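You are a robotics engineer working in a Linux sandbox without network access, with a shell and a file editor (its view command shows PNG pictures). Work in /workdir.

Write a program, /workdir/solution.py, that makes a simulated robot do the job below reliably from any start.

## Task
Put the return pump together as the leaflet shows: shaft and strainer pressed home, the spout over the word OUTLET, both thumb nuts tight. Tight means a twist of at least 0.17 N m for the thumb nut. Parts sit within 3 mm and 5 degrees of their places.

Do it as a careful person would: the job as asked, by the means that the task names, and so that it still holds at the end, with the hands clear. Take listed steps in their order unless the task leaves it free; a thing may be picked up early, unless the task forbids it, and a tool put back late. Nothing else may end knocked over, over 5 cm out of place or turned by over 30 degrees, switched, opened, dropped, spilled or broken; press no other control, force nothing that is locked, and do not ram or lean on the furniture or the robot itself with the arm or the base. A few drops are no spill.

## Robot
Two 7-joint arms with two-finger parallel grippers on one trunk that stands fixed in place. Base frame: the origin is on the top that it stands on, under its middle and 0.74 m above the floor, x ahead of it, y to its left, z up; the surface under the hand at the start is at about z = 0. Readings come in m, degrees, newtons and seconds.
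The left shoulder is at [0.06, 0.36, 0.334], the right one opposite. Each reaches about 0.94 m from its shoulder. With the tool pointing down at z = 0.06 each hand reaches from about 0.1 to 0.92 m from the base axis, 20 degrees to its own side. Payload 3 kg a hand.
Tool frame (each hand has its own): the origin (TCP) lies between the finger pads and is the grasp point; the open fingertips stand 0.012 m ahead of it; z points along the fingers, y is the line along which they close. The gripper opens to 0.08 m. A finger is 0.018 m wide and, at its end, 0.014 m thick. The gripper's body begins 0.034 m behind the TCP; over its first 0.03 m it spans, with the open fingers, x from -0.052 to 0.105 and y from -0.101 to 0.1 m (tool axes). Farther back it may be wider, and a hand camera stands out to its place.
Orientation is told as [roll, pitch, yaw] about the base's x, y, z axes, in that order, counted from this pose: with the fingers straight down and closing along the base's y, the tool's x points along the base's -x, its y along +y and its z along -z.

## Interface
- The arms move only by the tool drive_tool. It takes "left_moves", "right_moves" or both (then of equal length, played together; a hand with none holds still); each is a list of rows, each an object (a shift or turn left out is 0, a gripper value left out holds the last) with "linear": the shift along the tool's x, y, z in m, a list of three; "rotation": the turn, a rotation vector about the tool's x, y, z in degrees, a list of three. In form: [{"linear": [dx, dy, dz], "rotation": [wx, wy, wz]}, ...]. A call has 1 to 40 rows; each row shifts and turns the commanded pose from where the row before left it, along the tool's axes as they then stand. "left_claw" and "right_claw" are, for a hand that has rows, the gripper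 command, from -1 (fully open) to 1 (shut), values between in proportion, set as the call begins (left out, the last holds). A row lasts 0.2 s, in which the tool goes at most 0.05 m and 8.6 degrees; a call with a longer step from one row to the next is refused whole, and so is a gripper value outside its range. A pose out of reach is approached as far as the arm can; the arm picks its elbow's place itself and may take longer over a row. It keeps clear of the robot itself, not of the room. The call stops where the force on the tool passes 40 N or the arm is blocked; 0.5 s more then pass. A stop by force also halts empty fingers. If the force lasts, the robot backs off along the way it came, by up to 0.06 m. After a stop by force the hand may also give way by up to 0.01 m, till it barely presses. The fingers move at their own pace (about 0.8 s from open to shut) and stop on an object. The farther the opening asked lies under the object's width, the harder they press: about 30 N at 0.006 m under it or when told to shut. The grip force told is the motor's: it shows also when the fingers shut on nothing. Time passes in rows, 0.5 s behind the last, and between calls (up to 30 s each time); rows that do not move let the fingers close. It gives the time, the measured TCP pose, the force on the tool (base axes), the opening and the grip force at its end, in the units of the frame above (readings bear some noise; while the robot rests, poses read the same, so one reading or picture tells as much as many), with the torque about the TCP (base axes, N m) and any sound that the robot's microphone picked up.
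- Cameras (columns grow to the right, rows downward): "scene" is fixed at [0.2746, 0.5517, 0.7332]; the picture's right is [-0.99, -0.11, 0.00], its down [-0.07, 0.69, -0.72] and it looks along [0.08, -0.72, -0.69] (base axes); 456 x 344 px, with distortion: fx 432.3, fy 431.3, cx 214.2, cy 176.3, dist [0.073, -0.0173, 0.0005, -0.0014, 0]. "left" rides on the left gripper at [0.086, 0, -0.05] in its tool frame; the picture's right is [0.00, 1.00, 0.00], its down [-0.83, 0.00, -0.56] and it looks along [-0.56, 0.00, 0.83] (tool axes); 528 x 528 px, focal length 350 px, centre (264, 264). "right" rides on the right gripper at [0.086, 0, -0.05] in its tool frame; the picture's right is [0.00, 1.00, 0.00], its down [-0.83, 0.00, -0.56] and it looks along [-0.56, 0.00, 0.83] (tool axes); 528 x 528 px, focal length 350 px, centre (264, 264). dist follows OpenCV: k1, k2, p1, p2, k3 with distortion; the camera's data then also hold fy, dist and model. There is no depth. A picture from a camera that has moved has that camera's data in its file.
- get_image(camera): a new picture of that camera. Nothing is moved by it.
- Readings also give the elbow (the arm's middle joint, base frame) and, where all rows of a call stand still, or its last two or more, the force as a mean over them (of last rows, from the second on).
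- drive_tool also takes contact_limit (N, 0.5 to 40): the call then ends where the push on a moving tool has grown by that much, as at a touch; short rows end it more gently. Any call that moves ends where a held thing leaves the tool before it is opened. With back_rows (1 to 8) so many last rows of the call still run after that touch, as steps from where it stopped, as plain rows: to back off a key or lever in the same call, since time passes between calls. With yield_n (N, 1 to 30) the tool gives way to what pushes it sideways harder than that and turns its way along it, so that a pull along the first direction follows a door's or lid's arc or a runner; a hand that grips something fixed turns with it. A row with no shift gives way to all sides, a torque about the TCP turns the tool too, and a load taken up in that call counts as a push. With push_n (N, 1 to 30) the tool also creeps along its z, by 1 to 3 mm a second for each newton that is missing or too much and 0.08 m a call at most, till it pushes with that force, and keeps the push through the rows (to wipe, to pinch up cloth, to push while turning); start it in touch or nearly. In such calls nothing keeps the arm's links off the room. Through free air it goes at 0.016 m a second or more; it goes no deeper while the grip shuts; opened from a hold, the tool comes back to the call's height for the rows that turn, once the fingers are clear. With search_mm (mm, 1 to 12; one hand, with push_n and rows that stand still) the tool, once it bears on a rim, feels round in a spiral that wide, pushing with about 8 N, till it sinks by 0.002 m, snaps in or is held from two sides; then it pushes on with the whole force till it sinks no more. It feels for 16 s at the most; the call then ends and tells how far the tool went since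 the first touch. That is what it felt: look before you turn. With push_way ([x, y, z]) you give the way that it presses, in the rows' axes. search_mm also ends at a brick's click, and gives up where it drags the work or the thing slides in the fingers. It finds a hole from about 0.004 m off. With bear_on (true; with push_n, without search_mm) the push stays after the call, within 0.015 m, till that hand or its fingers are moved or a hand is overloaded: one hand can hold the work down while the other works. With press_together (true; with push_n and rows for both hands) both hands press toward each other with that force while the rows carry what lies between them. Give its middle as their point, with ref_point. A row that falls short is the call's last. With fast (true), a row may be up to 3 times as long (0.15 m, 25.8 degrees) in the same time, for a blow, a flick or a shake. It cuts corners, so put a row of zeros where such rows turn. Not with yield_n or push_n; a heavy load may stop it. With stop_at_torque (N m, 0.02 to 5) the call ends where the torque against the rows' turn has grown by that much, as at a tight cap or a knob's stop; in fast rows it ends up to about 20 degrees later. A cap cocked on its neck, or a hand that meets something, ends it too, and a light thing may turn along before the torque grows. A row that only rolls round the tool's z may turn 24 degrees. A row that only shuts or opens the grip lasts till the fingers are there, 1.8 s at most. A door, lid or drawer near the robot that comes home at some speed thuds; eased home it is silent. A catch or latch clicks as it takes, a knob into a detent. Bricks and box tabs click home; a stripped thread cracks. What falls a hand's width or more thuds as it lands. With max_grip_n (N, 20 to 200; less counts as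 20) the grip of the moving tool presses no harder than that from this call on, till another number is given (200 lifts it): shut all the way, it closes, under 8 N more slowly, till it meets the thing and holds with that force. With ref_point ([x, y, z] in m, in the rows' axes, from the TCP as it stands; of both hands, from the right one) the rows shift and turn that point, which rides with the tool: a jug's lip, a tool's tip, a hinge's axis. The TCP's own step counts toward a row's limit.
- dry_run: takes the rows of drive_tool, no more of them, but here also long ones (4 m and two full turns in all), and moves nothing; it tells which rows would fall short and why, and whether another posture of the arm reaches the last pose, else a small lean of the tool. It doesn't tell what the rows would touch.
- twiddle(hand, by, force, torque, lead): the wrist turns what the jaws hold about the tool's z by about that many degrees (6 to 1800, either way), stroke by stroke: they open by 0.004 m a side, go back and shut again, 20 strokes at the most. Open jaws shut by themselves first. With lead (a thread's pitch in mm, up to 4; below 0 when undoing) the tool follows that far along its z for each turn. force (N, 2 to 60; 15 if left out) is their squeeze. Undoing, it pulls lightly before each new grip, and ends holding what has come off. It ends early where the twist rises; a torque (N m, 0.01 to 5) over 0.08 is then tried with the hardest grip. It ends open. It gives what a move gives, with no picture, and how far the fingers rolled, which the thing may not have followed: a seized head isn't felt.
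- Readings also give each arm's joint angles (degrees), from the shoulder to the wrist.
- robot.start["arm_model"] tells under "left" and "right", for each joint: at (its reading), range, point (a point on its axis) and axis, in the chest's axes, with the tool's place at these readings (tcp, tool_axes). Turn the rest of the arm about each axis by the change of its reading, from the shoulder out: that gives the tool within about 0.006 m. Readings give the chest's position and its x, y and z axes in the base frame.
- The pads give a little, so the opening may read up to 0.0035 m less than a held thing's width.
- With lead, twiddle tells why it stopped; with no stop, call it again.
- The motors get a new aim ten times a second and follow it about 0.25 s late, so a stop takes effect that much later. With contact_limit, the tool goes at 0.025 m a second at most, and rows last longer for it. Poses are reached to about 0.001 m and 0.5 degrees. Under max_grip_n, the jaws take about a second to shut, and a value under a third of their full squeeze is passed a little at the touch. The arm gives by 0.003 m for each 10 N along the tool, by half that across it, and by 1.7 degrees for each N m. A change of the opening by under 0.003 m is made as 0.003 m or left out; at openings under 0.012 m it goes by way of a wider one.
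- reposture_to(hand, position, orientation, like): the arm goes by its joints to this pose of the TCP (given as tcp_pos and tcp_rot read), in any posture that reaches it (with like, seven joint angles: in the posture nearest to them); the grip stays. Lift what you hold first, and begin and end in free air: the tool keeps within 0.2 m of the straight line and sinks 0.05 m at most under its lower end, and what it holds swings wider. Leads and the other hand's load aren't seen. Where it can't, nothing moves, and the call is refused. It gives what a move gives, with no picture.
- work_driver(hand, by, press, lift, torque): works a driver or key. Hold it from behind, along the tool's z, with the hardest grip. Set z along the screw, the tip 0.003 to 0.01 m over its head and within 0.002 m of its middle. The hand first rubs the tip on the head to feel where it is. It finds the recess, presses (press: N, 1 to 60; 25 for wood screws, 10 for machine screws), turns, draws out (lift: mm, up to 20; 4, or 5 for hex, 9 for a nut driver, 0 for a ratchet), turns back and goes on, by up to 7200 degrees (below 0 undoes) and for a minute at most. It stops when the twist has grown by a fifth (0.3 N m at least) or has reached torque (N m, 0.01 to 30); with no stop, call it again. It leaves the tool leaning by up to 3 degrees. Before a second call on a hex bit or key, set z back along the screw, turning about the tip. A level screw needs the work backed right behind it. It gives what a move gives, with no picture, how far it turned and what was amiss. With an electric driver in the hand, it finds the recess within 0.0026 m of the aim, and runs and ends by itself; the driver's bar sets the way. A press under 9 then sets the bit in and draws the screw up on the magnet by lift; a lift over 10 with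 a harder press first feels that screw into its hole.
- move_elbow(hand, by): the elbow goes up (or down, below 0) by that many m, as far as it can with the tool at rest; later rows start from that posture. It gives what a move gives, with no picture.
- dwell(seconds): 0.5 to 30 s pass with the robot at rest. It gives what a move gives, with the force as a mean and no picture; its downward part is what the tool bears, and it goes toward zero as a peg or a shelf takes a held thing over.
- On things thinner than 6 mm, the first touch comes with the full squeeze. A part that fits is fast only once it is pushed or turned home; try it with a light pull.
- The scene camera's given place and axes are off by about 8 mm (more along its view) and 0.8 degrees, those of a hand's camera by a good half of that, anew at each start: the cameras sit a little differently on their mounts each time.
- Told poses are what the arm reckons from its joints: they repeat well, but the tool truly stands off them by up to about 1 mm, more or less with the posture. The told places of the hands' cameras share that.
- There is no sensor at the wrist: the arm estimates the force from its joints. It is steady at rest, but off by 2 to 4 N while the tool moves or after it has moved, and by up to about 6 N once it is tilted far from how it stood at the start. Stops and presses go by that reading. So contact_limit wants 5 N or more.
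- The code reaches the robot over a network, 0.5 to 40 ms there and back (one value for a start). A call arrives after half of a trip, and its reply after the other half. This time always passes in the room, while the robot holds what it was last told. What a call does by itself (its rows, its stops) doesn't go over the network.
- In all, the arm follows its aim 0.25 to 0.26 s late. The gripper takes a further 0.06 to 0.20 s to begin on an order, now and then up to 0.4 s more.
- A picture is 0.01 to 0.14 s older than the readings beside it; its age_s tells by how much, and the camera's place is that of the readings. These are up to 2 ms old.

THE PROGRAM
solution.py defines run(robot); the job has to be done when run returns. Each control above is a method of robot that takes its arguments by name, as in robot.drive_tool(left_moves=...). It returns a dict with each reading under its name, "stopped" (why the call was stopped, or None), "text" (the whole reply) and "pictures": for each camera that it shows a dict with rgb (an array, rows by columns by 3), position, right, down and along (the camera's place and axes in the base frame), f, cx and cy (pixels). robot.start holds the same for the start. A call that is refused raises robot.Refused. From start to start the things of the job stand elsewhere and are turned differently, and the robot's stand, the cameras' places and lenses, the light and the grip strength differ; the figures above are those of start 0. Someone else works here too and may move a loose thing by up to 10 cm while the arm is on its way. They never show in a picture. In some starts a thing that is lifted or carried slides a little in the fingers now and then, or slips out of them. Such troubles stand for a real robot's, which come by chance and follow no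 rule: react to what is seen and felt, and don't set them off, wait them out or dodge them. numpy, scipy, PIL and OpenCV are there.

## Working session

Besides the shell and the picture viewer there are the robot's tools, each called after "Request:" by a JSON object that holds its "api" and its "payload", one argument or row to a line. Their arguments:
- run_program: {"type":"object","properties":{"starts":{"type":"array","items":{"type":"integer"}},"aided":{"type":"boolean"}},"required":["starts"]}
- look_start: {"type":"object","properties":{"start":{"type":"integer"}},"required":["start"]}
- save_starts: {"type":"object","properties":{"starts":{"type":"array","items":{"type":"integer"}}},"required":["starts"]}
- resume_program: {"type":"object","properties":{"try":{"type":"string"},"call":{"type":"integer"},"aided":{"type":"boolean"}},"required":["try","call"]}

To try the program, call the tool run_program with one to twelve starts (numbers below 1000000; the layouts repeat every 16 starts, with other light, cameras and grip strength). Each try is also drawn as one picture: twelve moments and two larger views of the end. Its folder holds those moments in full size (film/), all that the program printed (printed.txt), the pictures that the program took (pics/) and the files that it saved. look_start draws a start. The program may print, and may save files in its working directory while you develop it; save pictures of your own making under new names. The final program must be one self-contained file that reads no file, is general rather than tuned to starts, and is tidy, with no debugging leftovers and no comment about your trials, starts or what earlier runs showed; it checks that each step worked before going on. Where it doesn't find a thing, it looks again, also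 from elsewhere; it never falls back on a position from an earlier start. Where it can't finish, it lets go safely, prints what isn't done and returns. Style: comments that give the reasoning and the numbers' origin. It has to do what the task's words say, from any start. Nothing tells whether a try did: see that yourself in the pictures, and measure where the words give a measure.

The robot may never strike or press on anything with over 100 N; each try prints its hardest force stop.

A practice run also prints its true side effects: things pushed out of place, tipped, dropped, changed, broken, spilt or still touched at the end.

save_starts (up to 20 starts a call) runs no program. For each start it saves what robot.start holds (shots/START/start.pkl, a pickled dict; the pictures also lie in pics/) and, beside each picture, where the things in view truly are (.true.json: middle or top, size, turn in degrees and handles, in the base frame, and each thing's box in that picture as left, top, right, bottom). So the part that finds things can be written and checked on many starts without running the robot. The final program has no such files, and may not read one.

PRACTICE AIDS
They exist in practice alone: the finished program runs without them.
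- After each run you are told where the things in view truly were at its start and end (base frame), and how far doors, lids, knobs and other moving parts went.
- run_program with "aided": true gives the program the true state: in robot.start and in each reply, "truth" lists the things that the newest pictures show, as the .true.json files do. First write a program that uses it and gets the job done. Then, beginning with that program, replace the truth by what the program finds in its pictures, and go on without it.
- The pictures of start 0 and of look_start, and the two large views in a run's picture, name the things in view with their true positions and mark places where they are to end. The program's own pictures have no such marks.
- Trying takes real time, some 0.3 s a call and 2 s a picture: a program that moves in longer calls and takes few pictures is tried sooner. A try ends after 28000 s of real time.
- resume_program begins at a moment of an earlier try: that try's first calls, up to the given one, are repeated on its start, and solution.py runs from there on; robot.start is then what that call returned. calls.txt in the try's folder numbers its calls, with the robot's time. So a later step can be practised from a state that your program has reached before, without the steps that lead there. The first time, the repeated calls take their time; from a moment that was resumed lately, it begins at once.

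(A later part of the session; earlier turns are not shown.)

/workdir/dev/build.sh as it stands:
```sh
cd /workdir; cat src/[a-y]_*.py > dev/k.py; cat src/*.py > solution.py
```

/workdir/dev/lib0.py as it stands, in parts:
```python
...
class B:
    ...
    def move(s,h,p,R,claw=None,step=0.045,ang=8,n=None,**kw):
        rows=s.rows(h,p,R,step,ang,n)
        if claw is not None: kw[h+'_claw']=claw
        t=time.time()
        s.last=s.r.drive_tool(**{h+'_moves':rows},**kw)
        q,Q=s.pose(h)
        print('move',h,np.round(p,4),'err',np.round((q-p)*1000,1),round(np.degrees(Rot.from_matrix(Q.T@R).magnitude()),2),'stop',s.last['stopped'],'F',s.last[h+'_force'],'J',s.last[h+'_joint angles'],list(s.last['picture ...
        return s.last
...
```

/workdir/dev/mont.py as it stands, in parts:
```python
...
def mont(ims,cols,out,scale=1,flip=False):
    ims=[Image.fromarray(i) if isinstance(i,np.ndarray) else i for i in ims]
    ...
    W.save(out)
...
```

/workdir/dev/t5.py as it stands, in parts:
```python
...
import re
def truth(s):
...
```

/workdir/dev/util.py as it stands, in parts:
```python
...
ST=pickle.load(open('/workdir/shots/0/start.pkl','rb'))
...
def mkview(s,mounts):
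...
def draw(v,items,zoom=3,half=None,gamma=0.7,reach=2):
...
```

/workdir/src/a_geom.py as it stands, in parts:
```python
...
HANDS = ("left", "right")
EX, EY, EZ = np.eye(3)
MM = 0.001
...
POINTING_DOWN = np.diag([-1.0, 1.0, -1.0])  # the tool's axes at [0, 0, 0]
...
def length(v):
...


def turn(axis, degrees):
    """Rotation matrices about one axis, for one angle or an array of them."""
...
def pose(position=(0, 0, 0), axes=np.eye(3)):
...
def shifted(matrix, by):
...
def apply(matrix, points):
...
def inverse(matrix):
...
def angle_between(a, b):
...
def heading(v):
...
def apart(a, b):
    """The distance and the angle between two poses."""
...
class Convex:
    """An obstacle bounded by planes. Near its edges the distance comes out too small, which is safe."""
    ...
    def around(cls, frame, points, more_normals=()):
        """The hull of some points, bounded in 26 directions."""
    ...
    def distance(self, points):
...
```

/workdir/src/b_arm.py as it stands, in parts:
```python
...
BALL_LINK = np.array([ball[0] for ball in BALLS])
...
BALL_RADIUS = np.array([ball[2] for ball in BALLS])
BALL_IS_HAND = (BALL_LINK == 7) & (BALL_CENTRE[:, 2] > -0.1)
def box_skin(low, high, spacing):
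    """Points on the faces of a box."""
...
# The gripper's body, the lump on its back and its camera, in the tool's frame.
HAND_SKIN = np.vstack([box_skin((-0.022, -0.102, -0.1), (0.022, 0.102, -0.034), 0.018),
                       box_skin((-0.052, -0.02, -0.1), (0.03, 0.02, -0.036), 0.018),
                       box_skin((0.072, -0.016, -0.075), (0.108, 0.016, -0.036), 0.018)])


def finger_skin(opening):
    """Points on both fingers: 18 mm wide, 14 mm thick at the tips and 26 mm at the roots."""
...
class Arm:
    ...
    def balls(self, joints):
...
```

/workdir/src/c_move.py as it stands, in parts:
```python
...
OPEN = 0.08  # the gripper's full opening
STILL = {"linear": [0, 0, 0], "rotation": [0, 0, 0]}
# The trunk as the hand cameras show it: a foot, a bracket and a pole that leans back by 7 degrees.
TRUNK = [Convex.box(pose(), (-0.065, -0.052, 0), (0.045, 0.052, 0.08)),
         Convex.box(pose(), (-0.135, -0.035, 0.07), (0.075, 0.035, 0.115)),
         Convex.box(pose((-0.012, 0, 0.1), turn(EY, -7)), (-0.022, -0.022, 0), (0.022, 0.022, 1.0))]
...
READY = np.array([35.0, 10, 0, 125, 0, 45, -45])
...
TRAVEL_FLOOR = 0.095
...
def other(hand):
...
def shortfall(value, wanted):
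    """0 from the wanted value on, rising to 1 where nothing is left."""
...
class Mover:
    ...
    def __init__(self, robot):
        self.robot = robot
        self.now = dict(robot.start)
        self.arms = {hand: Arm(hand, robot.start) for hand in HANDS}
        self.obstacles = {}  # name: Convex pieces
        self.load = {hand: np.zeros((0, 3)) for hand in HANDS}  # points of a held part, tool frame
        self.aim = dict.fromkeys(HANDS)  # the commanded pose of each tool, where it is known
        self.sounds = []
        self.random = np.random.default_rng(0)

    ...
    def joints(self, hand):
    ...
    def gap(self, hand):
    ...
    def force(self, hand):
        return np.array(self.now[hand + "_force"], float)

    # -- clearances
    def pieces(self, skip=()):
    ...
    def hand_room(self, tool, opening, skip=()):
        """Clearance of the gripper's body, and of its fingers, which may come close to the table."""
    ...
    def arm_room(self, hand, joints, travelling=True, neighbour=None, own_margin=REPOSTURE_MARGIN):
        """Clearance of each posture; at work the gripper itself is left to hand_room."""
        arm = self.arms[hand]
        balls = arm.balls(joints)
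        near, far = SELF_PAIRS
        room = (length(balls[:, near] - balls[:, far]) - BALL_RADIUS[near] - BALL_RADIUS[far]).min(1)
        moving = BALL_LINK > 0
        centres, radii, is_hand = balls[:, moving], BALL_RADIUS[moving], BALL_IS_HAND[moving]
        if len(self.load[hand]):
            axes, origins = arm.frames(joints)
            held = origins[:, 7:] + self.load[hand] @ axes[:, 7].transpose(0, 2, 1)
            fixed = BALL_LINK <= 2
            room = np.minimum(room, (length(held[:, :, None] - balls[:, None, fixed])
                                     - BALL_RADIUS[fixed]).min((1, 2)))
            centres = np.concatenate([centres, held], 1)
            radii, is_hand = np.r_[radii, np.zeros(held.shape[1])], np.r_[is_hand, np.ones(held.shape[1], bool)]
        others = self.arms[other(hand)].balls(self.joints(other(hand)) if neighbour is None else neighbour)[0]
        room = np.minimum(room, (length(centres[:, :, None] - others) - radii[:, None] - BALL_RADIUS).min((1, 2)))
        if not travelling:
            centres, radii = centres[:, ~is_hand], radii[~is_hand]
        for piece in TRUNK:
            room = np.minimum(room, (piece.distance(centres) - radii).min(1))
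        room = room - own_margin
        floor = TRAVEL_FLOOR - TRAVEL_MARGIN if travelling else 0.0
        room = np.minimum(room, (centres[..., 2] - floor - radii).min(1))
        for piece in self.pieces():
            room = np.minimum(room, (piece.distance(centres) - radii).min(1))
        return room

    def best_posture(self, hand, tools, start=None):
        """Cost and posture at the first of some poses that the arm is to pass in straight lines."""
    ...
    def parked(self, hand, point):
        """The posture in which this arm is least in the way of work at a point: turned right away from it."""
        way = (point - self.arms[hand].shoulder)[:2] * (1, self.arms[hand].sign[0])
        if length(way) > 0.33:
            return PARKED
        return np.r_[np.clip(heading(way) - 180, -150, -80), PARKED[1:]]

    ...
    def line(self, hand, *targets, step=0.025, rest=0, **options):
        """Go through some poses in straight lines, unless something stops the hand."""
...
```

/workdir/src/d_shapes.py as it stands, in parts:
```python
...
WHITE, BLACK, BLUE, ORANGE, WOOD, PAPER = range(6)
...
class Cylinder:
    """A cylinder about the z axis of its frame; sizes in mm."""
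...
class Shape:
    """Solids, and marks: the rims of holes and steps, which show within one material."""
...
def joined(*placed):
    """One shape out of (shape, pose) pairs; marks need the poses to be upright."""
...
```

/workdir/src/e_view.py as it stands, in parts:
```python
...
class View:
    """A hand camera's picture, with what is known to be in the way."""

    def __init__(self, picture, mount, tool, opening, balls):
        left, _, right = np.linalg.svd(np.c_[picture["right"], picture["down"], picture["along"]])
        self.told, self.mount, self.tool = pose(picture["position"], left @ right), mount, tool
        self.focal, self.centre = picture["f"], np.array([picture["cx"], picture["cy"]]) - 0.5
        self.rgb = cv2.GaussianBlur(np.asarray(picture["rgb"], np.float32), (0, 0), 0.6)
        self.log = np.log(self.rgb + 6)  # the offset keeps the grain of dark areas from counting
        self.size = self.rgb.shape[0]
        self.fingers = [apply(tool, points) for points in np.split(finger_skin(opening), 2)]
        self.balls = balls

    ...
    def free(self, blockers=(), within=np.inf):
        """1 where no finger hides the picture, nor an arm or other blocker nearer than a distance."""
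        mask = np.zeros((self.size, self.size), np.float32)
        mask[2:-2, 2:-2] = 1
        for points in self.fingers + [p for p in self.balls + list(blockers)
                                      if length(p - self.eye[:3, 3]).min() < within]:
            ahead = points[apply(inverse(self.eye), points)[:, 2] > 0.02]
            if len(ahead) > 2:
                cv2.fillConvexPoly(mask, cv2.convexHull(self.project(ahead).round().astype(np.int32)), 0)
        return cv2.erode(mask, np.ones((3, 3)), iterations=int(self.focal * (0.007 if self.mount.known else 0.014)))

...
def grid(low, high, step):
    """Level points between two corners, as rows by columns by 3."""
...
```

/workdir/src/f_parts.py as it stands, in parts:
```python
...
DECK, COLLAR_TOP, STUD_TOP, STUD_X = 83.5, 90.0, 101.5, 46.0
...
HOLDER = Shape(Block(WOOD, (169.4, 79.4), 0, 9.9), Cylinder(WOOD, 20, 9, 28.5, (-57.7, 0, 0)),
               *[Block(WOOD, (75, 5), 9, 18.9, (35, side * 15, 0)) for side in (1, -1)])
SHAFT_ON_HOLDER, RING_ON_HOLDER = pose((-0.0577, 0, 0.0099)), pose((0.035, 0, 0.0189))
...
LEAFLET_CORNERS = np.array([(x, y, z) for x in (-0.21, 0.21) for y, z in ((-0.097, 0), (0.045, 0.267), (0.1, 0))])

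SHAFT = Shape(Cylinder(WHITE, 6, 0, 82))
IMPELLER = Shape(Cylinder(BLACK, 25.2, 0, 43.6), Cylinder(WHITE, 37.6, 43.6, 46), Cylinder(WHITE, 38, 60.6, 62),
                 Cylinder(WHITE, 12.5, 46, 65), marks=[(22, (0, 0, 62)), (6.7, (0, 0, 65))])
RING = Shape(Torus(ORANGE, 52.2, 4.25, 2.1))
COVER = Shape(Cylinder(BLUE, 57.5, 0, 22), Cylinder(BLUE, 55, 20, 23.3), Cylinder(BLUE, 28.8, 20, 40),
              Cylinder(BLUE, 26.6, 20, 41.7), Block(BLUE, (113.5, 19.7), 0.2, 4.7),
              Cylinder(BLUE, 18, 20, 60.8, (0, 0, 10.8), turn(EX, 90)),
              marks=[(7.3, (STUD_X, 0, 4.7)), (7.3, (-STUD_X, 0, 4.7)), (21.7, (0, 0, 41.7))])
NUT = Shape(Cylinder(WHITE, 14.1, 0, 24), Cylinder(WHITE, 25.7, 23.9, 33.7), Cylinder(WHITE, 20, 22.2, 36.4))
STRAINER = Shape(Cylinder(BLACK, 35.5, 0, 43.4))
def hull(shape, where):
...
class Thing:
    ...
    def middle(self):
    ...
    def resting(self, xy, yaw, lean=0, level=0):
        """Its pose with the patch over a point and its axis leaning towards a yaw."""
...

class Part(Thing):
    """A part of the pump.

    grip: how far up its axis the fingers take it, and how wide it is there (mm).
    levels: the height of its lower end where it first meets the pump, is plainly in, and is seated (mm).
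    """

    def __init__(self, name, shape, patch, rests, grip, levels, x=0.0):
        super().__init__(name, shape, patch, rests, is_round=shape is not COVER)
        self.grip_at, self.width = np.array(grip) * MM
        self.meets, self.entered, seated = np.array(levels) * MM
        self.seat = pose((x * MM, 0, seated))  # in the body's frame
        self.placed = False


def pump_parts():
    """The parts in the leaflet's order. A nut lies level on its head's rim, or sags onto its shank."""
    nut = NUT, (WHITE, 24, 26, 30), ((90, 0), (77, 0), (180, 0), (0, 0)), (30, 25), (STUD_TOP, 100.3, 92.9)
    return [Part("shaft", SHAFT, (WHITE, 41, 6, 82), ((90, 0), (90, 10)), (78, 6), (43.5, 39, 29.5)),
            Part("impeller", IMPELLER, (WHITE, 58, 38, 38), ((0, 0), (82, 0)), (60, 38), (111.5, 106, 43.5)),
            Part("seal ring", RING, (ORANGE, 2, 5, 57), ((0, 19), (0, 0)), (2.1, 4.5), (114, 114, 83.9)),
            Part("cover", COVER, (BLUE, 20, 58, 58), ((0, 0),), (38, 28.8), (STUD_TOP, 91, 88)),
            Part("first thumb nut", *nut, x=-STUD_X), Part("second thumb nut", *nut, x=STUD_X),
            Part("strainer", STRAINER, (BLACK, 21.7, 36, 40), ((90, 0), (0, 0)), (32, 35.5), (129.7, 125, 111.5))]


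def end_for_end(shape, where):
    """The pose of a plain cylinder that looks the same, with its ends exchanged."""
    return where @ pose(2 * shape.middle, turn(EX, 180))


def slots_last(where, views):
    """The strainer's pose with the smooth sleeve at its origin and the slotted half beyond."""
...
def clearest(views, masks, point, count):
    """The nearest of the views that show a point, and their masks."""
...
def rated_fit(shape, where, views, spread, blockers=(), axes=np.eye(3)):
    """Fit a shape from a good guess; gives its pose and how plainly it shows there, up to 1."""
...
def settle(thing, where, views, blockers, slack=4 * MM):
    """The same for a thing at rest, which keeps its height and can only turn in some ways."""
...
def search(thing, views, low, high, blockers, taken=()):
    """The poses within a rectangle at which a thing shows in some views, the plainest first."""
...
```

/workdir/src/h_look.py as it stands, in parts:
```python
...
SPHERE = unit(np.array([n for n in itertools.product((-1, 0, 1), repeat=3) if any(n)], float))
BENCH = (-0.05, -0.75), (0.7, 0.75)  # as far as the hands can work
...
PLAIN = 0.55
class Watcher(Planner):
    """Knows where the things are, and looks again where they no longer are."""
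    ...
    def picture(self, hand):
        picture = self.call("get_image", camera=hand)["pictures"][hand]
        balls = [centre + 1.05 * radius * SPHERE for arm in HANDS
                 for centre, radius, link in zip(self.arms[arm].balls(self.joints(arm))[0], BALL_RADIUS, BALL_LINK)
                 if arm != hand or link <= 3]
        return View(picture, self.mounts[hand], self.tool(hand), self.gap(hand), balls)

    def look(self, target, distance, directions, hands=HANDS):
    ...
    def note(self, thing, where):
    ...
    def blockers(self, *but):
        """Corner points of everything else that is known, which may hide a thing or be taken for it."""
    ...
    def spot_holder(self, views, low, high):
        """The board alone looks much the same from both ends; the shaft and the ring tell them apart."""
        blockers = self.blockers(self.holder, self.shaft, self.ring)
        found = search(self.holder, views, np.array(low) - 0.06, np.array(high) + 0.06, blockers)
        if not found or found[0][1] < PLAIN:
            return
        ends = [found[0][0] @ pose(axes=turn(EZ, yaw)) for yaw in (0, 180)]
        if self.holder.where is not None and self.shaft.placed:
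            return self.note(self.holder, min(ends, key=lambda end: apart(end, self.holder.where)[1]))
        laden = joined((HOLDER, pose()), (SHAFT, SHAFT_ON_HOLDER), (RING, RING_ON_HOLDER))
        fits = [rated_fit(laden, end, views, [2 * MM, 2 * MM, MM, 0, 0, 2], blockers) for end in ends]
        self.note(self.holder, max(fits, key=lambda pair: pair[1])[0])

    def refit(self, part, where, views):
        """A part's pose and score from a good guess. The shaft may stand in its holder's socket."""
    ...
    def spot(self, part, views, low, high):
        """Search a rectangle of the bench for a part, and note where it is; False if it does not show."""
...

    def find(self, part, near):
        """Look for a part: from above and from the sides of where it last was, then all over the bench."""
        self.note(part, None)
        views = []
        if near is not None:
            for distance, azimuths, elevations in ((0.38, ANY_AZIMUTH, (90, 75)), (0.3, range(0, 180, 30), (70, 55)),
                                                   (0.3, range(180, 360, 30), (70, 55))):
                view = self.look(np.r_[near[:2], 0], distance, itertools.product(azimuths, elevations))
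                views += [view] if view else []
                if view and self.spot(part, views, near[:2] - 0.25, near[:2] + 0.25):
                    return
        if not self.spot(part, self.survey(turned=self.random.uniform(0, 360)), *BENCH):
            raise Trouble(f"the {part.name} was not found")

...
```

```bash
cd /workdir && python - <<'E'
import re
def sub(f,a,b):
    s=open(f).read(); assert s.count(a)==1,(f,a,s.count(a)); open(f,'w').write(s.replace(a,b))
# hand boxes usable as masks
sub('src/b_arm.py','''HAND_SKIN = np.vstack([box_skin((-0.022, -0.102, -0.1), (0.022, 0.102, -0.034), 0.018),
                       box_skin((-0.052, -0.02, -0.1), (0.03, 0.02, -0.036), 0.018),
                       box_skin((0.072, -0.016, -0.075), (0.108, 0.016, -0.036), 0.018)])
''','''HAND_BOXES = [box_skin((-0.022, -0.102, -0.1), (0.022, 0.102, -0.034), 0.018),
              box_skin((-0.052, -0.02, -0.1), (0.03, 0.02, -0.036), 0.018),
              box_skin((0.072, -0.016, -0.075), (0.108, 0.016, -0.036), 0.018)]
HAND_SKIN = np.vstack(HAND_BOXES)
''')
sub('src/h_look.py','''        balls = [centre + 1.05 * radius * SPHERE for arm in HANDS
                 for centre, radius, link in zip(self.arms[arm].balls(self.joints(arm))[0], BALL_RADIUS, BALL_LINK)
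                 if arm != hand or link <= 3]
        return View(picture, self.mounts[hand], self.tool(hand), self.gap(hand), balls)
''','''        limbs = [apply(self.tool(other(hand)), points)
                 for points in HAND_BOXES + np.split(finger_skin(self.gap(other(hand))), 2)]
        for arm, shown in ((hand, BALL_LINK <= 3), (other(hand), ~BALL_IS_HAND)):
            centres = self.arms[arm].balls(self.joints(arm))[0]
            limbs += [centre + 1.05 * radius * SPHERE for centre, radius in zip(centres[shown], BALL_RADIUS[shown])]
        return View(picture, self.mounts[hand], self.tool(hand), self.gap(hand), limbs)
''')
s=open('src/e_view.py').read().replace('opening, balls','opening, limbs').replace('self.balls = balls','self.limbs = limbs').replace('self.balls +','self.limbs +'); open('src/e_view.py','w').write(s)
sub('src/c_move.py','''        way = (point - self.arms[hand].shoulder)[:2] * (1, self.arms[hand].sign[0])
''','''        if len(self.load[hand]):
            return self.joints(hand)  # with a part in its hand it stays where it is
        way = (point - self.arms[hand].shoulder)[:2] * (1, self.arms[hand].sign[0])
''')
sub('src/c_move.py','''STILL = {"linear": [0, 0, 0], "rotation": [0, 0, 0]}
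''','''STILL = {"linear": [0, 0, 0], "rotation": [0, 0, 0]}
NO_LOAD = np.zeros((0, 3))
''')
sub('src/c_move.py','{hand: np.zeros((0, 3)) for hand in HANDS}','dict.fromkeys(HANDS, NO_LOAD)')
sub('src/c_move.py','''        return np.array(self.now[hand + "_force"], float)
''','''        """The mean force on the tool over the resting rows of the last move."""
        return np.array(self.now[hand + "_mean force"], float)
''')
E
cat > src/g_plan.py <<'E'
# ------------------------------------------------------------------ choosing a hand and a grip
STAND_OFF = 0.06  # from this far before a grip, the hand's camera has the part in the middle of its picture
TIPS = np.array([[0.009, 0, 0.012], [-0.009, 0, 0.012]])  # the corners of the fingertips
# Costs of a plan: up to EASY no joint, obstacle or lean is near its limit; beyond HOPELESS it is not tried.
EASY, HOPELESS = 6.0, 16.0


def grip(height, tilt=0.0, spin=0.0):
    """A tool pose in a part's frame: the TCP on its axis, the fingers leaning about their closing line."""
    return pose(EZ * height, turn(EZ, spin) @ POINTING_DOWN @ turn(EY, tilt))


def spun(where, step=30):
    """A round part's pose in all its turns."""
    return [where @ pose(axes=turn(EZ, spin)) for spin in range(0, 360, step)]


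def grips(part, where):
    """All grips on a part at rest, in its own frame, the handiest first, each with its cost."""
    lying = abs(where[2, 2]) < 0.9
    found = []
    for tilt, spin in itertools.product(range(-180, 180, 15), (0, 180) if lying else range(0, 360, 30)):
        held, floor = grip(part.grip_at, tilt, spin), 1.0 * MM
        if part.shape is RING:
            # Squeezed from outside the ring gives way, so it is pinched by its wall, near the fingertips.
            wall = [pose(turn(EZ, spin + side) @ EX * RING.solids[0].radius) for side in (90, -90)]
            choices = [place @ held @ pose((0, 0, -0.008)) for place in wall]
        else:
            choices = [held]
            if not lying:
                floor = apply(where, EZ * part.grip_at)[2] - 0.012
        for held in choices:
            tool = where @ held
            lean = angle_between(tool[:3, 2], -EZ)
            if lean < (62 if lying else 47):
                held = inverse(where) @ shifted(tool, EZ * max(0, floor - apply(tool, TIPS)[:, 2].min()))
                if min(piece.distance(apply(held, HAND_SKIN)).min() for piece in hull(part.shape, pose())) > 4 * MM:
                    found.append((lean_cost(tool, lying), held))
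    return sorted(found, key=lambda pair: pair[0])


def lean_cost(tool, lying):
    """A part that lies has to be turned upright, so leaning by 45 degrees at both ends is normal for it."""
    return (angle_between(tool[:3, 2], -EZ) / (60 if lying else 45)) ** 2


def lifted(tool, part, held, level):
    """The tool pose raised until the part in it, and the fingers, are at least at this level."""
    lowest = min(apply(tool @ inverse(held), part.shape.corners)[:, 2].min(), tool[2, 3] - 0.02)
    return shifted(tool, EZ * max(0.0, level - lowest))


class Plan:
    """One hand takes a part and brings it to a target pose; held is the tool's pose in the part's frame."""

    def __init__(self, cost, hand=None, held=None, target=None):
        self.cost, self.hand, self.held, self.target = cost, hand, held, target


class Planner(Mover):
    def __init__(self, robot):
        super().__init__(robot)
        self.setbacks = []  # (hand, tool pose) of grips and seats that did not work out
        self.costs = {}  # of the ways weighed for the present choice

    def way_to_grip(self, tool):
        """Free air, stand-off and grip."""
        stand_off = tool @ pose((0, 0, -STAND_OFF))
        return [shifted(stand_off, EZ * max(0.03, TRAVEL_FLOOR + 0.05 - stand_off[2, 3])), stand_off, tool]

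    def way_to_target(self, part, held, target):
        """Free air and target."""
        tool = target @ held
        level = max([TRAVEL_FLOOR] + [piece.top + 0.028 for piece in self.pieces([part.name])
                                      if piece.distance(target[:3, 3] * (1, 1, 0) + EZ * (piece.top - MM)) < 0.05])
        return [lifted(tool, part, held, level), tool]

    def way_cost(self, hand, part, way, opening):
        key = hand, len(way), (way[-1].round(3) + 0.0).tobytes()
        if key not in self.costs:
            room = min(self.hand_room(tool, opening, [part.name]) for tool in way[-2:] + [shifted(way[-1], EZ * 0.04)])
            misses = [apart(tool, way[-1]) for who, tool in self.setbacks if who == hand]
            self.costs[key] = np.inf if room < 1.5 * MM else (
                self.best_posture(hand, way, start=READY)[0] + 2 * shortfall(room, 0.012)
                + 2 * sum(distance < 0.03 and angle < 25 for distance, angle in misses))
        return self.costs[key]

    def plan_target(self, part, hand, held, targets, spent, best):
        """A better plan than the best so far, with this grip and one of some target poses, or else that one."""
        for target in targets:
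            tool = target @ held
            cost = spent + lean_cost(tool, abs(held[2, 2]) < 0.8)
            if cost + 0.4 < best.cost and angle_between(tool[:3, 2], -EZ) < 65:
                cost += self.way_cost(hand, part, self.way_to_target(part, held, target), part.width + 0.008)
                if cost < best.cost:
                    best = Plan(cost, hand, held, target)
        return best

    def plan(self, part, where, targets, worst):
        """The cheapest way from a pose to one of some target poses, if one costs less than the worst."""
        best = Plan(worst)
        for (cost, held), hand in itertools.product(grips(part, where), HANDS):
            if cost + 1.0 < best.cost:
                cost += self.way_cost(hand, part, self.way_to_grip(where @ held), part.opening)
                best = self.plan_target(part, hand, held, targets, cost, best)
        return best if best.hand else None

    def free_places(self, part, near, count):
        """Places on the bench, well inside its edges and reach, with room all round; the nearest first."""
        points = grid((0.2, -0.33), (0.44, 0.33), 0.03).reshape(-1, 3) + EZ * 0.009
        room = np.min([piece.distance(points) for piece in self.pieces([part.name]) + TRUNK], 0)
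        cost = length(points - near) + 3 * np.clip(0.11 - room, 0, None)
        places = []
        for point in points[room > 0.05][cost[room > 0.05].argsort()]:
            if all(length(point[:2] - place) > 0.1 for place in places):
                places.append(point[:2])
        return places[:count]

    def choose(self, part, seats):
        """Straight to its seat if that goes well; else first to where the part can be taken better."""
        self.costs = {}
        best = self.plan(part, part.where, seats, HOPELESS)
        worst = best.cost - 2.5 if best else HOPELESS
        if (best and best.cost < EASY) or part.shape is RING:
            return best
        for place in self.free_places(part, part.middle, 3):
            for yaw in range(0, 360, 45):
                rest = part.resting(place, yaw, part.rests[0][0])
                onward = self.plan(part, rest, seats, min(worst, EASY + 1))
                if onward:
                    rests = spun(rest, 90) if part.is_round and part.where[2, 2] < -0.9 else [rest]
                    relay = self.plan(part, part.where, rests, (worst - onward.cost) * 3)
                    if relay:
                        best, worst = relay, onward.cost + relay.cost / 3
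        return best


E
python - <<'E'
def sub(f,a,b):
    s=open(f).read(); assert s.count(a)==1,(f,a,s.count(a)); open(f,'w').write(s.replace(a,b))
sub('/workdir/src/f_parts.py','''        self.meets, self.entered''','''        # Wide enough for some millimetres of error; inside the ring there is less room.
        self.opening = self.width + (0.012 if shape is RING else 0.018)
        self.meets, self.entered''')
E
cat > dev/t10.py <<'E'
# offline: look_round's part search on saved surveys, then planning of all parts
from t5 import *
class R:
    start=ST
def watcher(s):
    S=pickle.load(open(f'/workdir/runs/035_start{s}/shots.pkl','rb')); st=pickle.load(open(f'/workdir/runs/035_start{s}/state.pkl','rb'))
    w=Watcher(R); w.leaflet=st[0]; w.obstacles['leaflet']=[Convex.around(st[0],LEAFLET_CORNERS+np.sign(LEAFLET_CORNERS)*0.01,[(0,-0.267,0.142),(0,0.267,0.055)])]
    w.note(w.body,st[1])
    for h in HANDS: w.mounts[h].error=st[3][h]; w.mounts[h].known=True
    return w,[mkview(x,w.mounts) for x in S]
if __name__=='__main__':
  for s in eval(sys.argv[1]):
    w,V=watcher(s); TT=truth(s); t=time.time()
    for p in [w.shaft,w.ring,w.cover,w.impeller,w.strainer]+w.nuts: w.spot(p,V,*BENCH)
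    print('START',s,round(time.time()-t,1),'body',w.body.where[:2,3].round(3))
    for p in w.parts:
        if p.where is None: print('  ',p.name,'NOT FOUND'); continue
        d=min([length(p.middle[:2]-x['centre'][:2]) for x in TT if p.name.split()[-1] in x['name']]+[9])
        t=time.time(); seat=w.body.where@p.seat; seats=spun(seat) if p.is_round else [seat]
        w.costs={}; dr=w.plan(p,p.where,seats,HOPELESS); pl=w.choose(p,seats)
        print('  ',p.name,p.middle.round(3),'err',round(d*1000,1),'direct',dr and round(dr.cost,1),pl and (round(pl.cost,1),pl.hand,round(angle_between(pl.held[:3,2],-EZ)),'relay' if pl.target[2,3]<0.025 else ''),round(time.time()-t,1))
        w.note(p,seat); p.placed=True
E
sh dev/build.sh; cd dev; (python t10.py "range(0,4)" > /tmp/a.txt 2>&1 & python t10.py "range(4,8)" > /tmp/b.txt 2>&1; wait); cat /tmp/a.txt /tmp/b.txt
```

```text
START 0 22.9 body [ 0.29 -0.12]
   shaft [0.589 0.542 0.003] err 601.9 direct None (np.float64(0.7), 'left', 90, 'relay') 12.3
   impeller [0.295 0.044 0.033] err 0.8 direct 1.9 (np.float64(1.9), 'left', 15, '') 9.2
   seal ring [0.144 0.076 0.02 ] err 1.1 direct None None 2.8
   cover [ 0.141 -0.193  0.02 ] err 0.7 direct 1.1 (np.float64(1.1), 'left', 15, '') 1.1
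   first thumb nut [ 0.237 -0.427  0.012] err 0.3 direct 3.3 (np.float64(3.3), 'right', 45, '') 0.8
   second thumb nut NOT FOUND
   strainer [ 0.447 -0.345  0.017] err 0.3 direct None (np.float64(5.3), 'right', 90, 'relay') 7.8
START 1 23.6 body [ 0.29 -0.02]
   shaft NOT FOUND
   impeller [0.459 0.158 0.033] err 0.3 direct None None 42.1
   seal ring [0.122 0.163 0.021] err 1.8 direct None None 3.2
   cover [ 0.392 -0.161  0.021] err 0.2 direct 0.8 (np.float64(0.8), 'left', 0, '') 0.2
   first thumb nut [ 0.399 -0.495  0.013] err 1.0 direct 4.0 (np.float64(4.0), 'right', 60, '') 1.0
   second thumb nut [ 0.249 -0.341  0.013] err 0.8 direct None (np.float64(1.0), 'left', 105, 'relay') 11.2
   strainer [ 0.225 -0.226  0.017] err 1.5 direct None (np.float64(1.3), 'left', 105, 'relay') 12.1
START 2 17.6 body [0.29 0.18]
   shaft [0.383 0.456 0.051] err 0.9 direct 2.4 (np.float64(2.4), 'left', 30, '') 8.7
   impeller [0.206 0.318 0.033] err 0.7 direct None None 25.2
   seal ring [0.353 0.369 0.021] err 0.7 direct None None 3.3
   cover [ 0.215 -0.24   0.021] err 9000 direct 3.3 (np.float64(3.3), 'right', 45, '') 4.4
   first thumb nut [ 0.084 -0.038  0.013] err 0.8 direct None None 11.0
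   second thumb nut [ 0.239 -0.009  0.013] err 5.6 direct 2.2 (np.float64(2.2), 'left', 60, '') 1.2
   strainer [ 0.373 -0.022  0.018] err 0.2 direct 2.4 (np.float64(2.4), 'right', 60, '') 1.5
START 3 17.3 body [0.29 0.18]
   shaft [0.193 0.555 0.051] err 0.7 direct 2.7 (np.float64(2.7), 'left', 45, '') 5.6
   impeller [0.294 0.348 0.033] err 0.4 direct None None 26.7
   seal ring [0.152 0.471 0.021] err 0.9 direct None None 3.5
   cover [ 0.293 -0.035  0.021] err 1.1 direct 0.8 (np.float64(0.8), 'right', 0, '') 0.7
   first thumb nut [ 0.368 -0.191  0.013] err 1.6 direct 4.4 (np.float64(4.4), 'left', 60, '') 1.4
   second thumb nut [ 0.269 -0.143  0.013] err 1.2 direct 2.6 (np.float64(2.6), 'left', 60, '') 1.5
   strainer [ 0.19  -0.25   0.018] err 1.6 direct 3.0 (np.float64(3.0), 'left', 45, '') 1.3
START 4 23.1 body [ 0.29 -0.12]
   shaft NOT FOUND
   impeller [0.221 0.068 0.033] err 0.7 direct None None 41.6
   seal ring [0.129 0.134 0.02 ] err 1.0 direct None None 4.4
   cover [ 0.144 -0.093  0.021] err 0.7 direct 0.8 (np.float64(0.8), 'left', 0, '') 0.2
   first thumb nut [ 0.203 -0.212  0.011] err 1.0 direct None None 11.6
   second thumb nut [ 0.212 -0.282  0.013] err 5.3 direct None (np.float64(3.1), 'left', 105, 'relay') 10.6
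   strainer [ 0.35  -0.424  0.017] err 0.4 direct 2.4 (np.float64(2.4), 'right', 60, '') 1.0
START 5 18.3 body [0.291 0.03 ]
   shaft [0.208 0.412 0.05 ] err 1.3 direct 2.6 (np.float64(2.6), 'right', 30, '') 4.2
   impeller [0.354 0.256 0.034] err 1.4 direct None None 40.7
   seal ring [0.216 0.32  0.021] err 1.1 direct None None 5.2
   cover [ 0.438 -0.024  0.022] err 1.1 direct 1.0 (np.float64(1.0), 'right', 0, '') 0.5
   first thumb nut [0.169 0.039 0.012] err 1.1 direct None None 11.9
   second thumb nut [ 0.361 -0.229  0.013] err 1.5 direct 2.7 (np.float64(2.7), 'left', 60, '') 1.3
   strainer [ 0.283 -0.266  0.018] err 1.9 direct 2.8 (np.float64(2.8), 'left', 60, '') 1.6
START 6 22.5 body [0.241 0.23 ]
   shaft NOT FOUND
   impeller [0.341 0.344 0.033] err 0.3 direct None None 33.6
   seal ring [0.109 0.509 0.02 ] err 0.4 direct None None 3.2
   cover [ 0.216 -0.059  0.021] err 1.6 direct 1.3 (np.float64(1.3), 'right', 15, '') 4.3
   first thumb nut [0.34  0.104 0.013] err 0.8 direct None (np.float64(1.1), 'right', 90, 'relay') 14.2
   second thumb nut [0.369 0.276 0.013] err 0.7 direct None None 8.3
   strainer [ 0.111 -0.053  0.017] err 1.6 direct None None 11.0
START 7 17.3 body [0.289 0.079]
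   shaft [0.395 0.405 0.05 ] err 1.3 direct 1.5 (np.float64(1.5), 'left', 15, '') 6.0
   impeller [0.279 0.238 0.033] err 0.6 direct None None 27.9
   seal ring [0.372 0.315 0.02 ] err 0.6 direct None None 3.4
   cover [ 0.189 -0.034  0.022] err 1.3 direct 1.0 (np.float64(1.0), 'left', 15, '') 1.0
   first thumb nut [0.161 0.082 0.013] err 1.6 direct None None 10.2
   second thumb nut NOT FOUND
   strainer [ 0.279 -0.052  0.018] err 1.5 direct None None 11.3
```

```bash
cd /workdir/dev && cat > t11.py <<'E'
from t10 import *
ims=[]
for s in eval(sys.argv[1]):
    w,V=watcher(s); TT=truth(s)
    bl=w.blockers(w.holder)
    f=search(w.holder,V,*BENCH,bl)
    print(s,[(round(sc,2),x[:2,3].round(3),round(heading(x[:3,0]))) for x,sc in f[:3]],[(t['centre'],t['yaw']) for t in TT if 'ring' in t['name']])
    w.spot_holder(V,*BENCH)
    if w.holder.where is not None:
        print('   shaft',w.refit(w.shaft,w.holder.where@SHAFT_ON_HOLDER,V)[1], w.refit(w.shaft,w.holder.where@SHAFT_ON_HOLDER,clearest(V,[v.free() for v in V],apply(w.holder.where@SHAFT_ON_HOLDER,SHAFT.middle),3)[0])[1])
        H=w.holder.where
    else: H=f[0][0]
    near,_=clearest(V,[v.free() for v in V],H[:3,3],2)
    ims+=[draw(v,[(HOLDER,H),(SHAFT,H@SHAFT_ON_HOLDER)],zoom=380) for v in near]
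mont(ims,4,'/workdir/pics/m.png',1)
E
python t11.py "[0,1,4,6]"
```

```text
0 [(np.float64(0.86), array([0.135, 0.11 ]), 107), (np.float64(0.37), array([0.679, 0.554]), 32), (np.float64(0.26), array([ 0.187, -0.757]), 180)] [([0.145, 0.077, 0.021], -74.0)]
   shaft 0.20302589098420376 0.0
1 [(np.float64(0.9), array([0.131, 0.198]), 74), (np.float64(0.24), array([ 0.133, -0.7  ]), 180), (np.float64(0.23), array([ 0.468, -0.658]), 178)] [([0.12, 0.164, 0.021], -106.0)]
   shaft 0.30912449877701736 0.33443253340075263
4 [(np.float64(0.95), array([0.124, 0.169]), 97)] [([0.128, 0.135, 0.021], -83.0)]
   shaft 0.21284544369223898 0.0
6 [(np.float64(0.97), array([0.1  , 0.543]), -74), (np.float64(0.57), array([ 0.147, -0.791]), -90), (np.float64(0.28), array([ 0.553, -0.449]), 0)] [([0.109, 0.509, 0.021], -74.0)]
   shaft 0.3059570050564973 0.3059570050564973
```

View /workdir/pics/m.png

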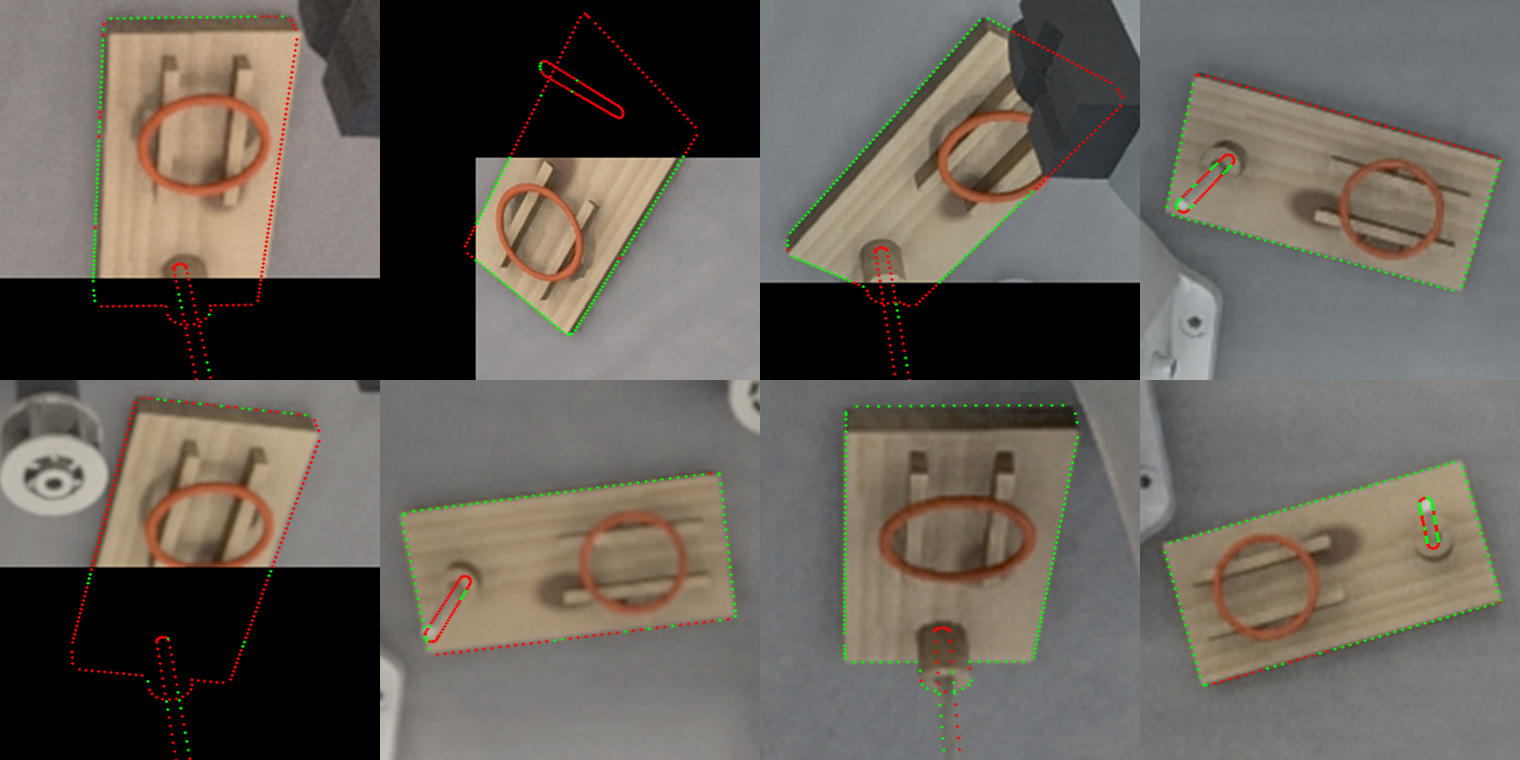

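```bash
cd /workdir && cat > dev/ed.py <<'E'
def sub(f,a,b):
    f='/workdir/src/'+f; s=open(f).read(); assert s.count(a)==1,(f,a,s.count(a)); open(f,'w').write(s.replace(a,b))
def cut(f,a,z,b):
    "replace from a up to (not including) z"
    f='/workdir/src/'+f; s=open(f).read(); assert s.count(a)==1,(f,a,s.count(a)); i=s.index(a); j=s.index(z,i+1) if z else len(s); open(f,'w').write(s[:i]+b+s[j:])
E
cd dev && python - <<'E'
from ed import *
sub('f_parts.py','''SHAFT = Shape(Cylinder(WHITE, 6, 0, 82))
''','''SHAFT = Shape(Cylinder(WHITE, 6, 0, 82))
SHAFT_END = Shape(Cylinder(WHITE, 6, 81.5, 82))  # lit from above, a standing shaft is bright only here
''')
cut('f_parts.py','class Part(Thing)','def end_for_end','''class Part(Thing):
    """A part of the pump.

    grip: how far up its axis the fingers take it, and how wide it is there (mm).
    levels: the height of its lower end where it first meets the pump, is plainly in, is let go, and ends (mm).
    """

    def __init__(self, name, shape, patch, rests, grip, levels, x=0.0):
        super().__init__(name, shape, patch, rests, is_round=shape is not COVER)
        self.grip_at, self.width = np.array(grip) * MM
        self.meets, self.entered, self.released, self.seated = np.array(levels) * MM
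        self.x = x * MM
        self.placed = False

    def seat(self, level):
        """Its pose in the body's frame, with its lower end at a level."""
        return pose((self.x, 0, level))


def pump_parts():
    """The parts in the leaflet's order. A nut lies level on its head's rim, or sags onto its shank."""
    nut = NUT, (WHITE, 24, 26, 30), ((90, 0), (77, 0), (180, 0), (0, 0)), (30, 25), (STUD_TOP, 100.3, 99, 92.9)
    return [Part("shaft", SHAFT, (WHITE, 41, 6, 82), ((90, 0), (90, 10)), (78, 6), (43.5, 39, 29.5, 29.5)),
            Part("impeller", IMPELLER, (WHITE, 58, 38, 38), ((0, 0), (82, 0)), (62, 38), (111.5, 106, 43.5, 43.5)),
            Part("seal ring", RING, (ORANGE, 2, 5, 57), ((0, 19), (0, 0)), (2.1, 4.5), (113, 113, 113, 83.9)),
            Part("cover", COVER, (BLUE, 20, 58, 58), ((0, 0),), (38, 28.8), (STUD_TOP, 91, 88, 88)),
            Part("first thumb nut", *nut, x=-STUD_X), Part("second thumb nut", *nut, x=STUD_X),
            Part("strainer", STRAINER, (BLACK, 21.7, 36, 40), ((90, 0), (0, 0)), (32, 35.5), (129.7, 125, 111.5, 111.5))]


''')
cut('g_plan.py','def grips(part','def lean_cost','''def grips(part, where):
    """All grips on a part at rest, the handiest first."""
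    lying, long = abs(where[2, 2]) < 0.9, 2 * part.shape.middle[2]
    tilts, spins = range(-180, 180, 15), (0, 180) if lying else range(0, 360, 30)
    choices = [(grip(part.grip_at, tilt, spin), part.width) for tilt in tilts for spin in spins]
    if part.shape is RING:
        # Squeezed from outside the ring gives way, so it is pinched by its wall, near the fingertips.
        choices = [(pose(held[:3, 1] * side * RING.solids[0].radius) @ held @ pose((0, 0, -0.008)), width)
                   for held, width in choices for side in (1, -1)]
    elif lying and long < 0.05:
        # End to end, to get it out from beside something tall.
        choices += [(pose(part.shape.middle, turn(EZ, tilt) @ turn(EX, side)), long)
                    for tilt in tilts for side in (90, -90)]
    floor = MM if lying or part.shape is RING else apply(where, EZ * part.grip_at)[2] - 0.012
    found = []
    for held, width in choices:
        tool = where @ held
        if angle_between(tool[:3, 2], -EZ) < (62 if lying else 47):
            held = inverse(where) @ shifted(tool, EZ * max(0, floor - apply(tool, TIPS)[:, 2].min()))
            if min(piece.distance(apply(held, HAND_SKIN)).min() for piece in hull(part.shape, pose())) > 4 * MM:
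                found += [Plan(lean_cost(tool, lying), hand, held, width) for hand in HANDS]
    return sorted(found, key=lambda plan: plan.cost)


''')
cut('g_plan.py','class Plan:','class Planner','''class Plan:
    """One hand takes a part where it has a certain width, and brings it to a target pose."""

    def __init__(self, cost, hand=None, held=None, width=0.0):
        self.cost, self.hand, self.width, self.target = cost, hand, width, None
        self.held = held  # the tool's pose in the part's frame
        # Wide enough for some millimetres of error; inside the ring there is less room.
        self.opening = width + (0.012 if width < 0.005 else 0.018)


''')
cut('g_plan.py','    def plan_target','    def free_places','''    def plan_target(self, part, taken, targets, best):
        """A better plan than the best so far, with this grip and one of some target poses, or else that one."""
        for target in targets:
            tool = target @ taken.held
            cost = taken.cost + lean_cost(tool, abs(taken.held[2, 2]) < 0.8)
            if cost + 0.4 < best.cost and angle_between(tool[:3, 2], -EZ) < 65:
                way = self.way_to_target(part, taken.held, target)
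                cost += self.way_cost(taken.hand, part, way, taken.width + 0.008)
                if cost < best.cost:
                    best = copy.copy(taken)
                    best.cost, best.target = cost, target
        return best

    def plan(self, part, where, targets, worst):
        """The cheapest way from a pose to one of some target poses, if one costs less than the worst."""
        best = Plan(worst)
        for taken in grips(part, where):
            upright = any(angle_between((target @ taken.held)[:3, 2], -EZ) < 65 for target in targets)
            if upright and taken.cost + 1.0 < best.cost:
                taken.cost += self.way_cost(taken.hand, part, self.way_to_grip(where @ taken.held), taken.opening)
                best = self.plan_target(part, taken, targets, best)
        return best if best.hand else None

''')
cut('g_plan.py','    def choose(','\n\n\n','''    def choose(self, part, seats):
        """Straight to its seat if that goes well; else first to where the part can be taken better."""
        self.costs = {}
        best = self.plan(part, part.where, seats, HOPELESS)
        if (best and best.cost < EASY) or part.shape is RING:
            return best
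        # Setting a part down needs no precision, so an awkward grip counts for less there.
        worst = best.cost - 2.5 if best else HOPELESS
        for place in self.free_places(part, part.middle, 3):
            for yaw in range(0, 360, 45 if part.rests[0][0] or not part.is_round else 360):
                rest = part.resting(place, yaw, part.rests[0][0])
                onward = self.plan(part, rest, seats, min(worst, EASY))
                relay = onward and self.plan(part, part.where, spun(rest) if part.is_round else [rest],
                                             min(HOPELESS, (worst - onward.cost) * 3))
                if relay:
                    best, worst = relay, onward.cost + relay.cost / 3
            if worst < EASY - 1:
                break
        return best''')
sub('g_plan.py','key = hand, len(way), (way[-1]','key = hand, len(way), opening, (way[-1]')
cut('h_look.py','        laden = joined(','    def find(self','''        laden = joined((HOLDER, pose()), (SHAFT_END, SHAFT_ON_HOLDER), (RING, RING_ON_HOLDER))
        fits = [rated_fit(laden, end, views, [2 * MM, 2 * MM, MM, 0, 0, 2], blockers) for end in ends]
        self.note(self.holder, max(fits, key=lambda pair: pair[1])[0])

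    def refit(self, part, where, views):
        """A part's pose and score from a good guess. The shaft may stand in its holder's socket."""
        blockers = self.blockers(part, *([self.holder, self.ring] if part in (self.shaft, self.ring) else []))
        if part is self.shaft and where[2, 2] > 0.9:
            return rated_fit(SHAFT_END, where, views, [2 * MM, 2 * MM, 0.3 * MM, 0, 0, 0], blockers)
        return settle(part, where, views, blockers)

    def spot(self, part, views, low, high):
        """Search a rectangle of the bench for a part, and note where it is; False if it does not show."""
        found, beside = [], [part]
        if part in (self.shaft, self.ring):
            beside += [self.holder, self.ring]
            self.spot_holder(views, low, high)
            if self.holder.where is not None:
                place = SHAFT_ON_HOLDER if part is self.shaft else RING_ON_HOLDER
                found = [self.refit(part, self.holder.where @ place, views)]
        if not found or found[0][1] < PLAIN:
            found = search(part, views, low, high, self.blockers(*beside))
        if not found or found[0][1] < PLAIN:
            return False
        where = found[0][0]
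        if part is self.ring and self.holder.where is not None:
            where[:3, :3] = self.holder.where[:3, :3]  # so that some grips fit between the rails
        if part is self.strainer:
            where = slots_last(where, views)
        self.note(part, where)
        return True

''')
E
sed -i 's/seat=w.body.where@p.seat;/seat=w.body.where@p.seat(p.released);/; s/w.note(p,seat)/w.note(p,w.body.where@p.seat(p.seated))/' t10.py
cat > t11.py <<'E'
from t10 import *
ims=[]
for s in eval(sys.argv[1]):
    w,V=watcher(s); TT=truth(s)
    w.spot_holder(V,*BENCH)
    print(s,'shaft',w.refit(w.shaft,w.holder.where@SHAFT_ON_HOLDER,V)[1],'wrong',w.refit(w.shaft,w.holder.where@pose((0,0.02,0))@SHAFT_ON_HOLDER,V)[1])
    for p in [w.shaft,w.ring,w.cover,w.impeller,w.strainer]: w.spot(p,V,*BENCH)
    f=search(w.nuts[0],V,*BENCH,w.blockers())
    print('  ',[(round(sc,2),*(apply(x,NUT.middle)[:2]*1000).round().astype(int).tolist(),round(angle_between(x[:3,2],EZ)),round(heading(x[:3,2]))) for x,sc in f[:7]],[(t['centre'],t['yaw']) for t in TT if 'nut' in t['name']])
    for t in TT:
      if 'nut' in t['name']:
        c=np.array(t['centre']); x=min(f,key=lambda q:length(apply(q[0],NUT.middle)-c)-q[1]*0.05)[0]
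        if length(apply(x,NUT.middle)-c)>0.02: x=w.nuts[0].resting(c[:2],t['yaw'],90)
        near,_=clearest(V,[v.free(w.blockers()) for v in V],c,3)
        ims+=[draw(v,[(NUT,x)],zoom=250) for v in near]+[np.zeros((250,250,3),np.uint8)]*(3-len(near))
mont(ims,6,'/workdir/pics/m.png',1)
E
sh build.sh; cd /workdir/dev; python t11.py "[0,2,4,7]"
```

```text
0 shaft 0.9415929488675175 wrong 0.19624059261268828
   [(np.float64(0.62), 237, -427, 90, -23), (np.float64(0.43), 282, -358, 90, -117), (np.float64(0.42), 687, 593, 90, 15), (np.float64(0.4), 235, -437, 77, 39), (np.float64(0.39), 273, -358, 76, -13), (np.float64(0.39), 595, 660, 77, -164), (np.float64(0.37), 689, 594, 77, 14)] [([0.285, -0.353, 0.013], 62.0), ([0.237, -0.427, 0.013], 158.0)]
2 shaft 0.9826439718194881 wrong 0.0
   [(np.float64(0.78), 84, -38, 90, -116), (np.float64(0.67), 239, -9, 90, -98), (np.float64(0.65), 83, -39, 77, -113), (np.float64(0.38), 79, -44, 0, -35), (np.float64(0.37), 75, -40, 180, -1), (np.float64(0.31), -3, -479, 180, 0), (np.float64(0.31), 241, -4, 0, 179)] [([0.24, -0.003, 0.013], 83.0), ([0.084, -0.039, 0.013], 64.0)]
4 shaft 0.8609136440516637 wrong 0.23161243746021293
   [(np.float64(0.83), 203, -212, 76, -75), (np.float64(0.83), 203, -211, 90, -79), (np.float64(0.56), 212, -282, 90, -144), (np.float64(0.52), 212, -283, 77, -145), (np.float64(0.44), 674, 585, 90, 15), (np.float64(0.4), 681, 589, 77, -139), (np.float64(0.38), 204, -289, 180, 0)] [([0.203, -0.211, 0.013], 101.0), ([0.216, -0.279, 0.013], 35.0)]
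7 shaft 0.9728413333655408 wrong 0.10526290353103607
   [(np.float64(0.82), 161, 82, 89, -115), (np.float64(0.79), 161, 82, 79, -113), (np.float64(0.53), 244, -140, 90, -130), (np.float64(0.5), 244, -141, 77, -138), (np.float64(0.39), -45, -583, 90, -101), (np.float64(0.38), -17, -583, 90, -91), (np.float64(0.36), 157, 75, 180, 0)] [([0.25, -0.134, 0.013], 48.0), ([0.162, 0.083, 0.013], 65.0)]
```

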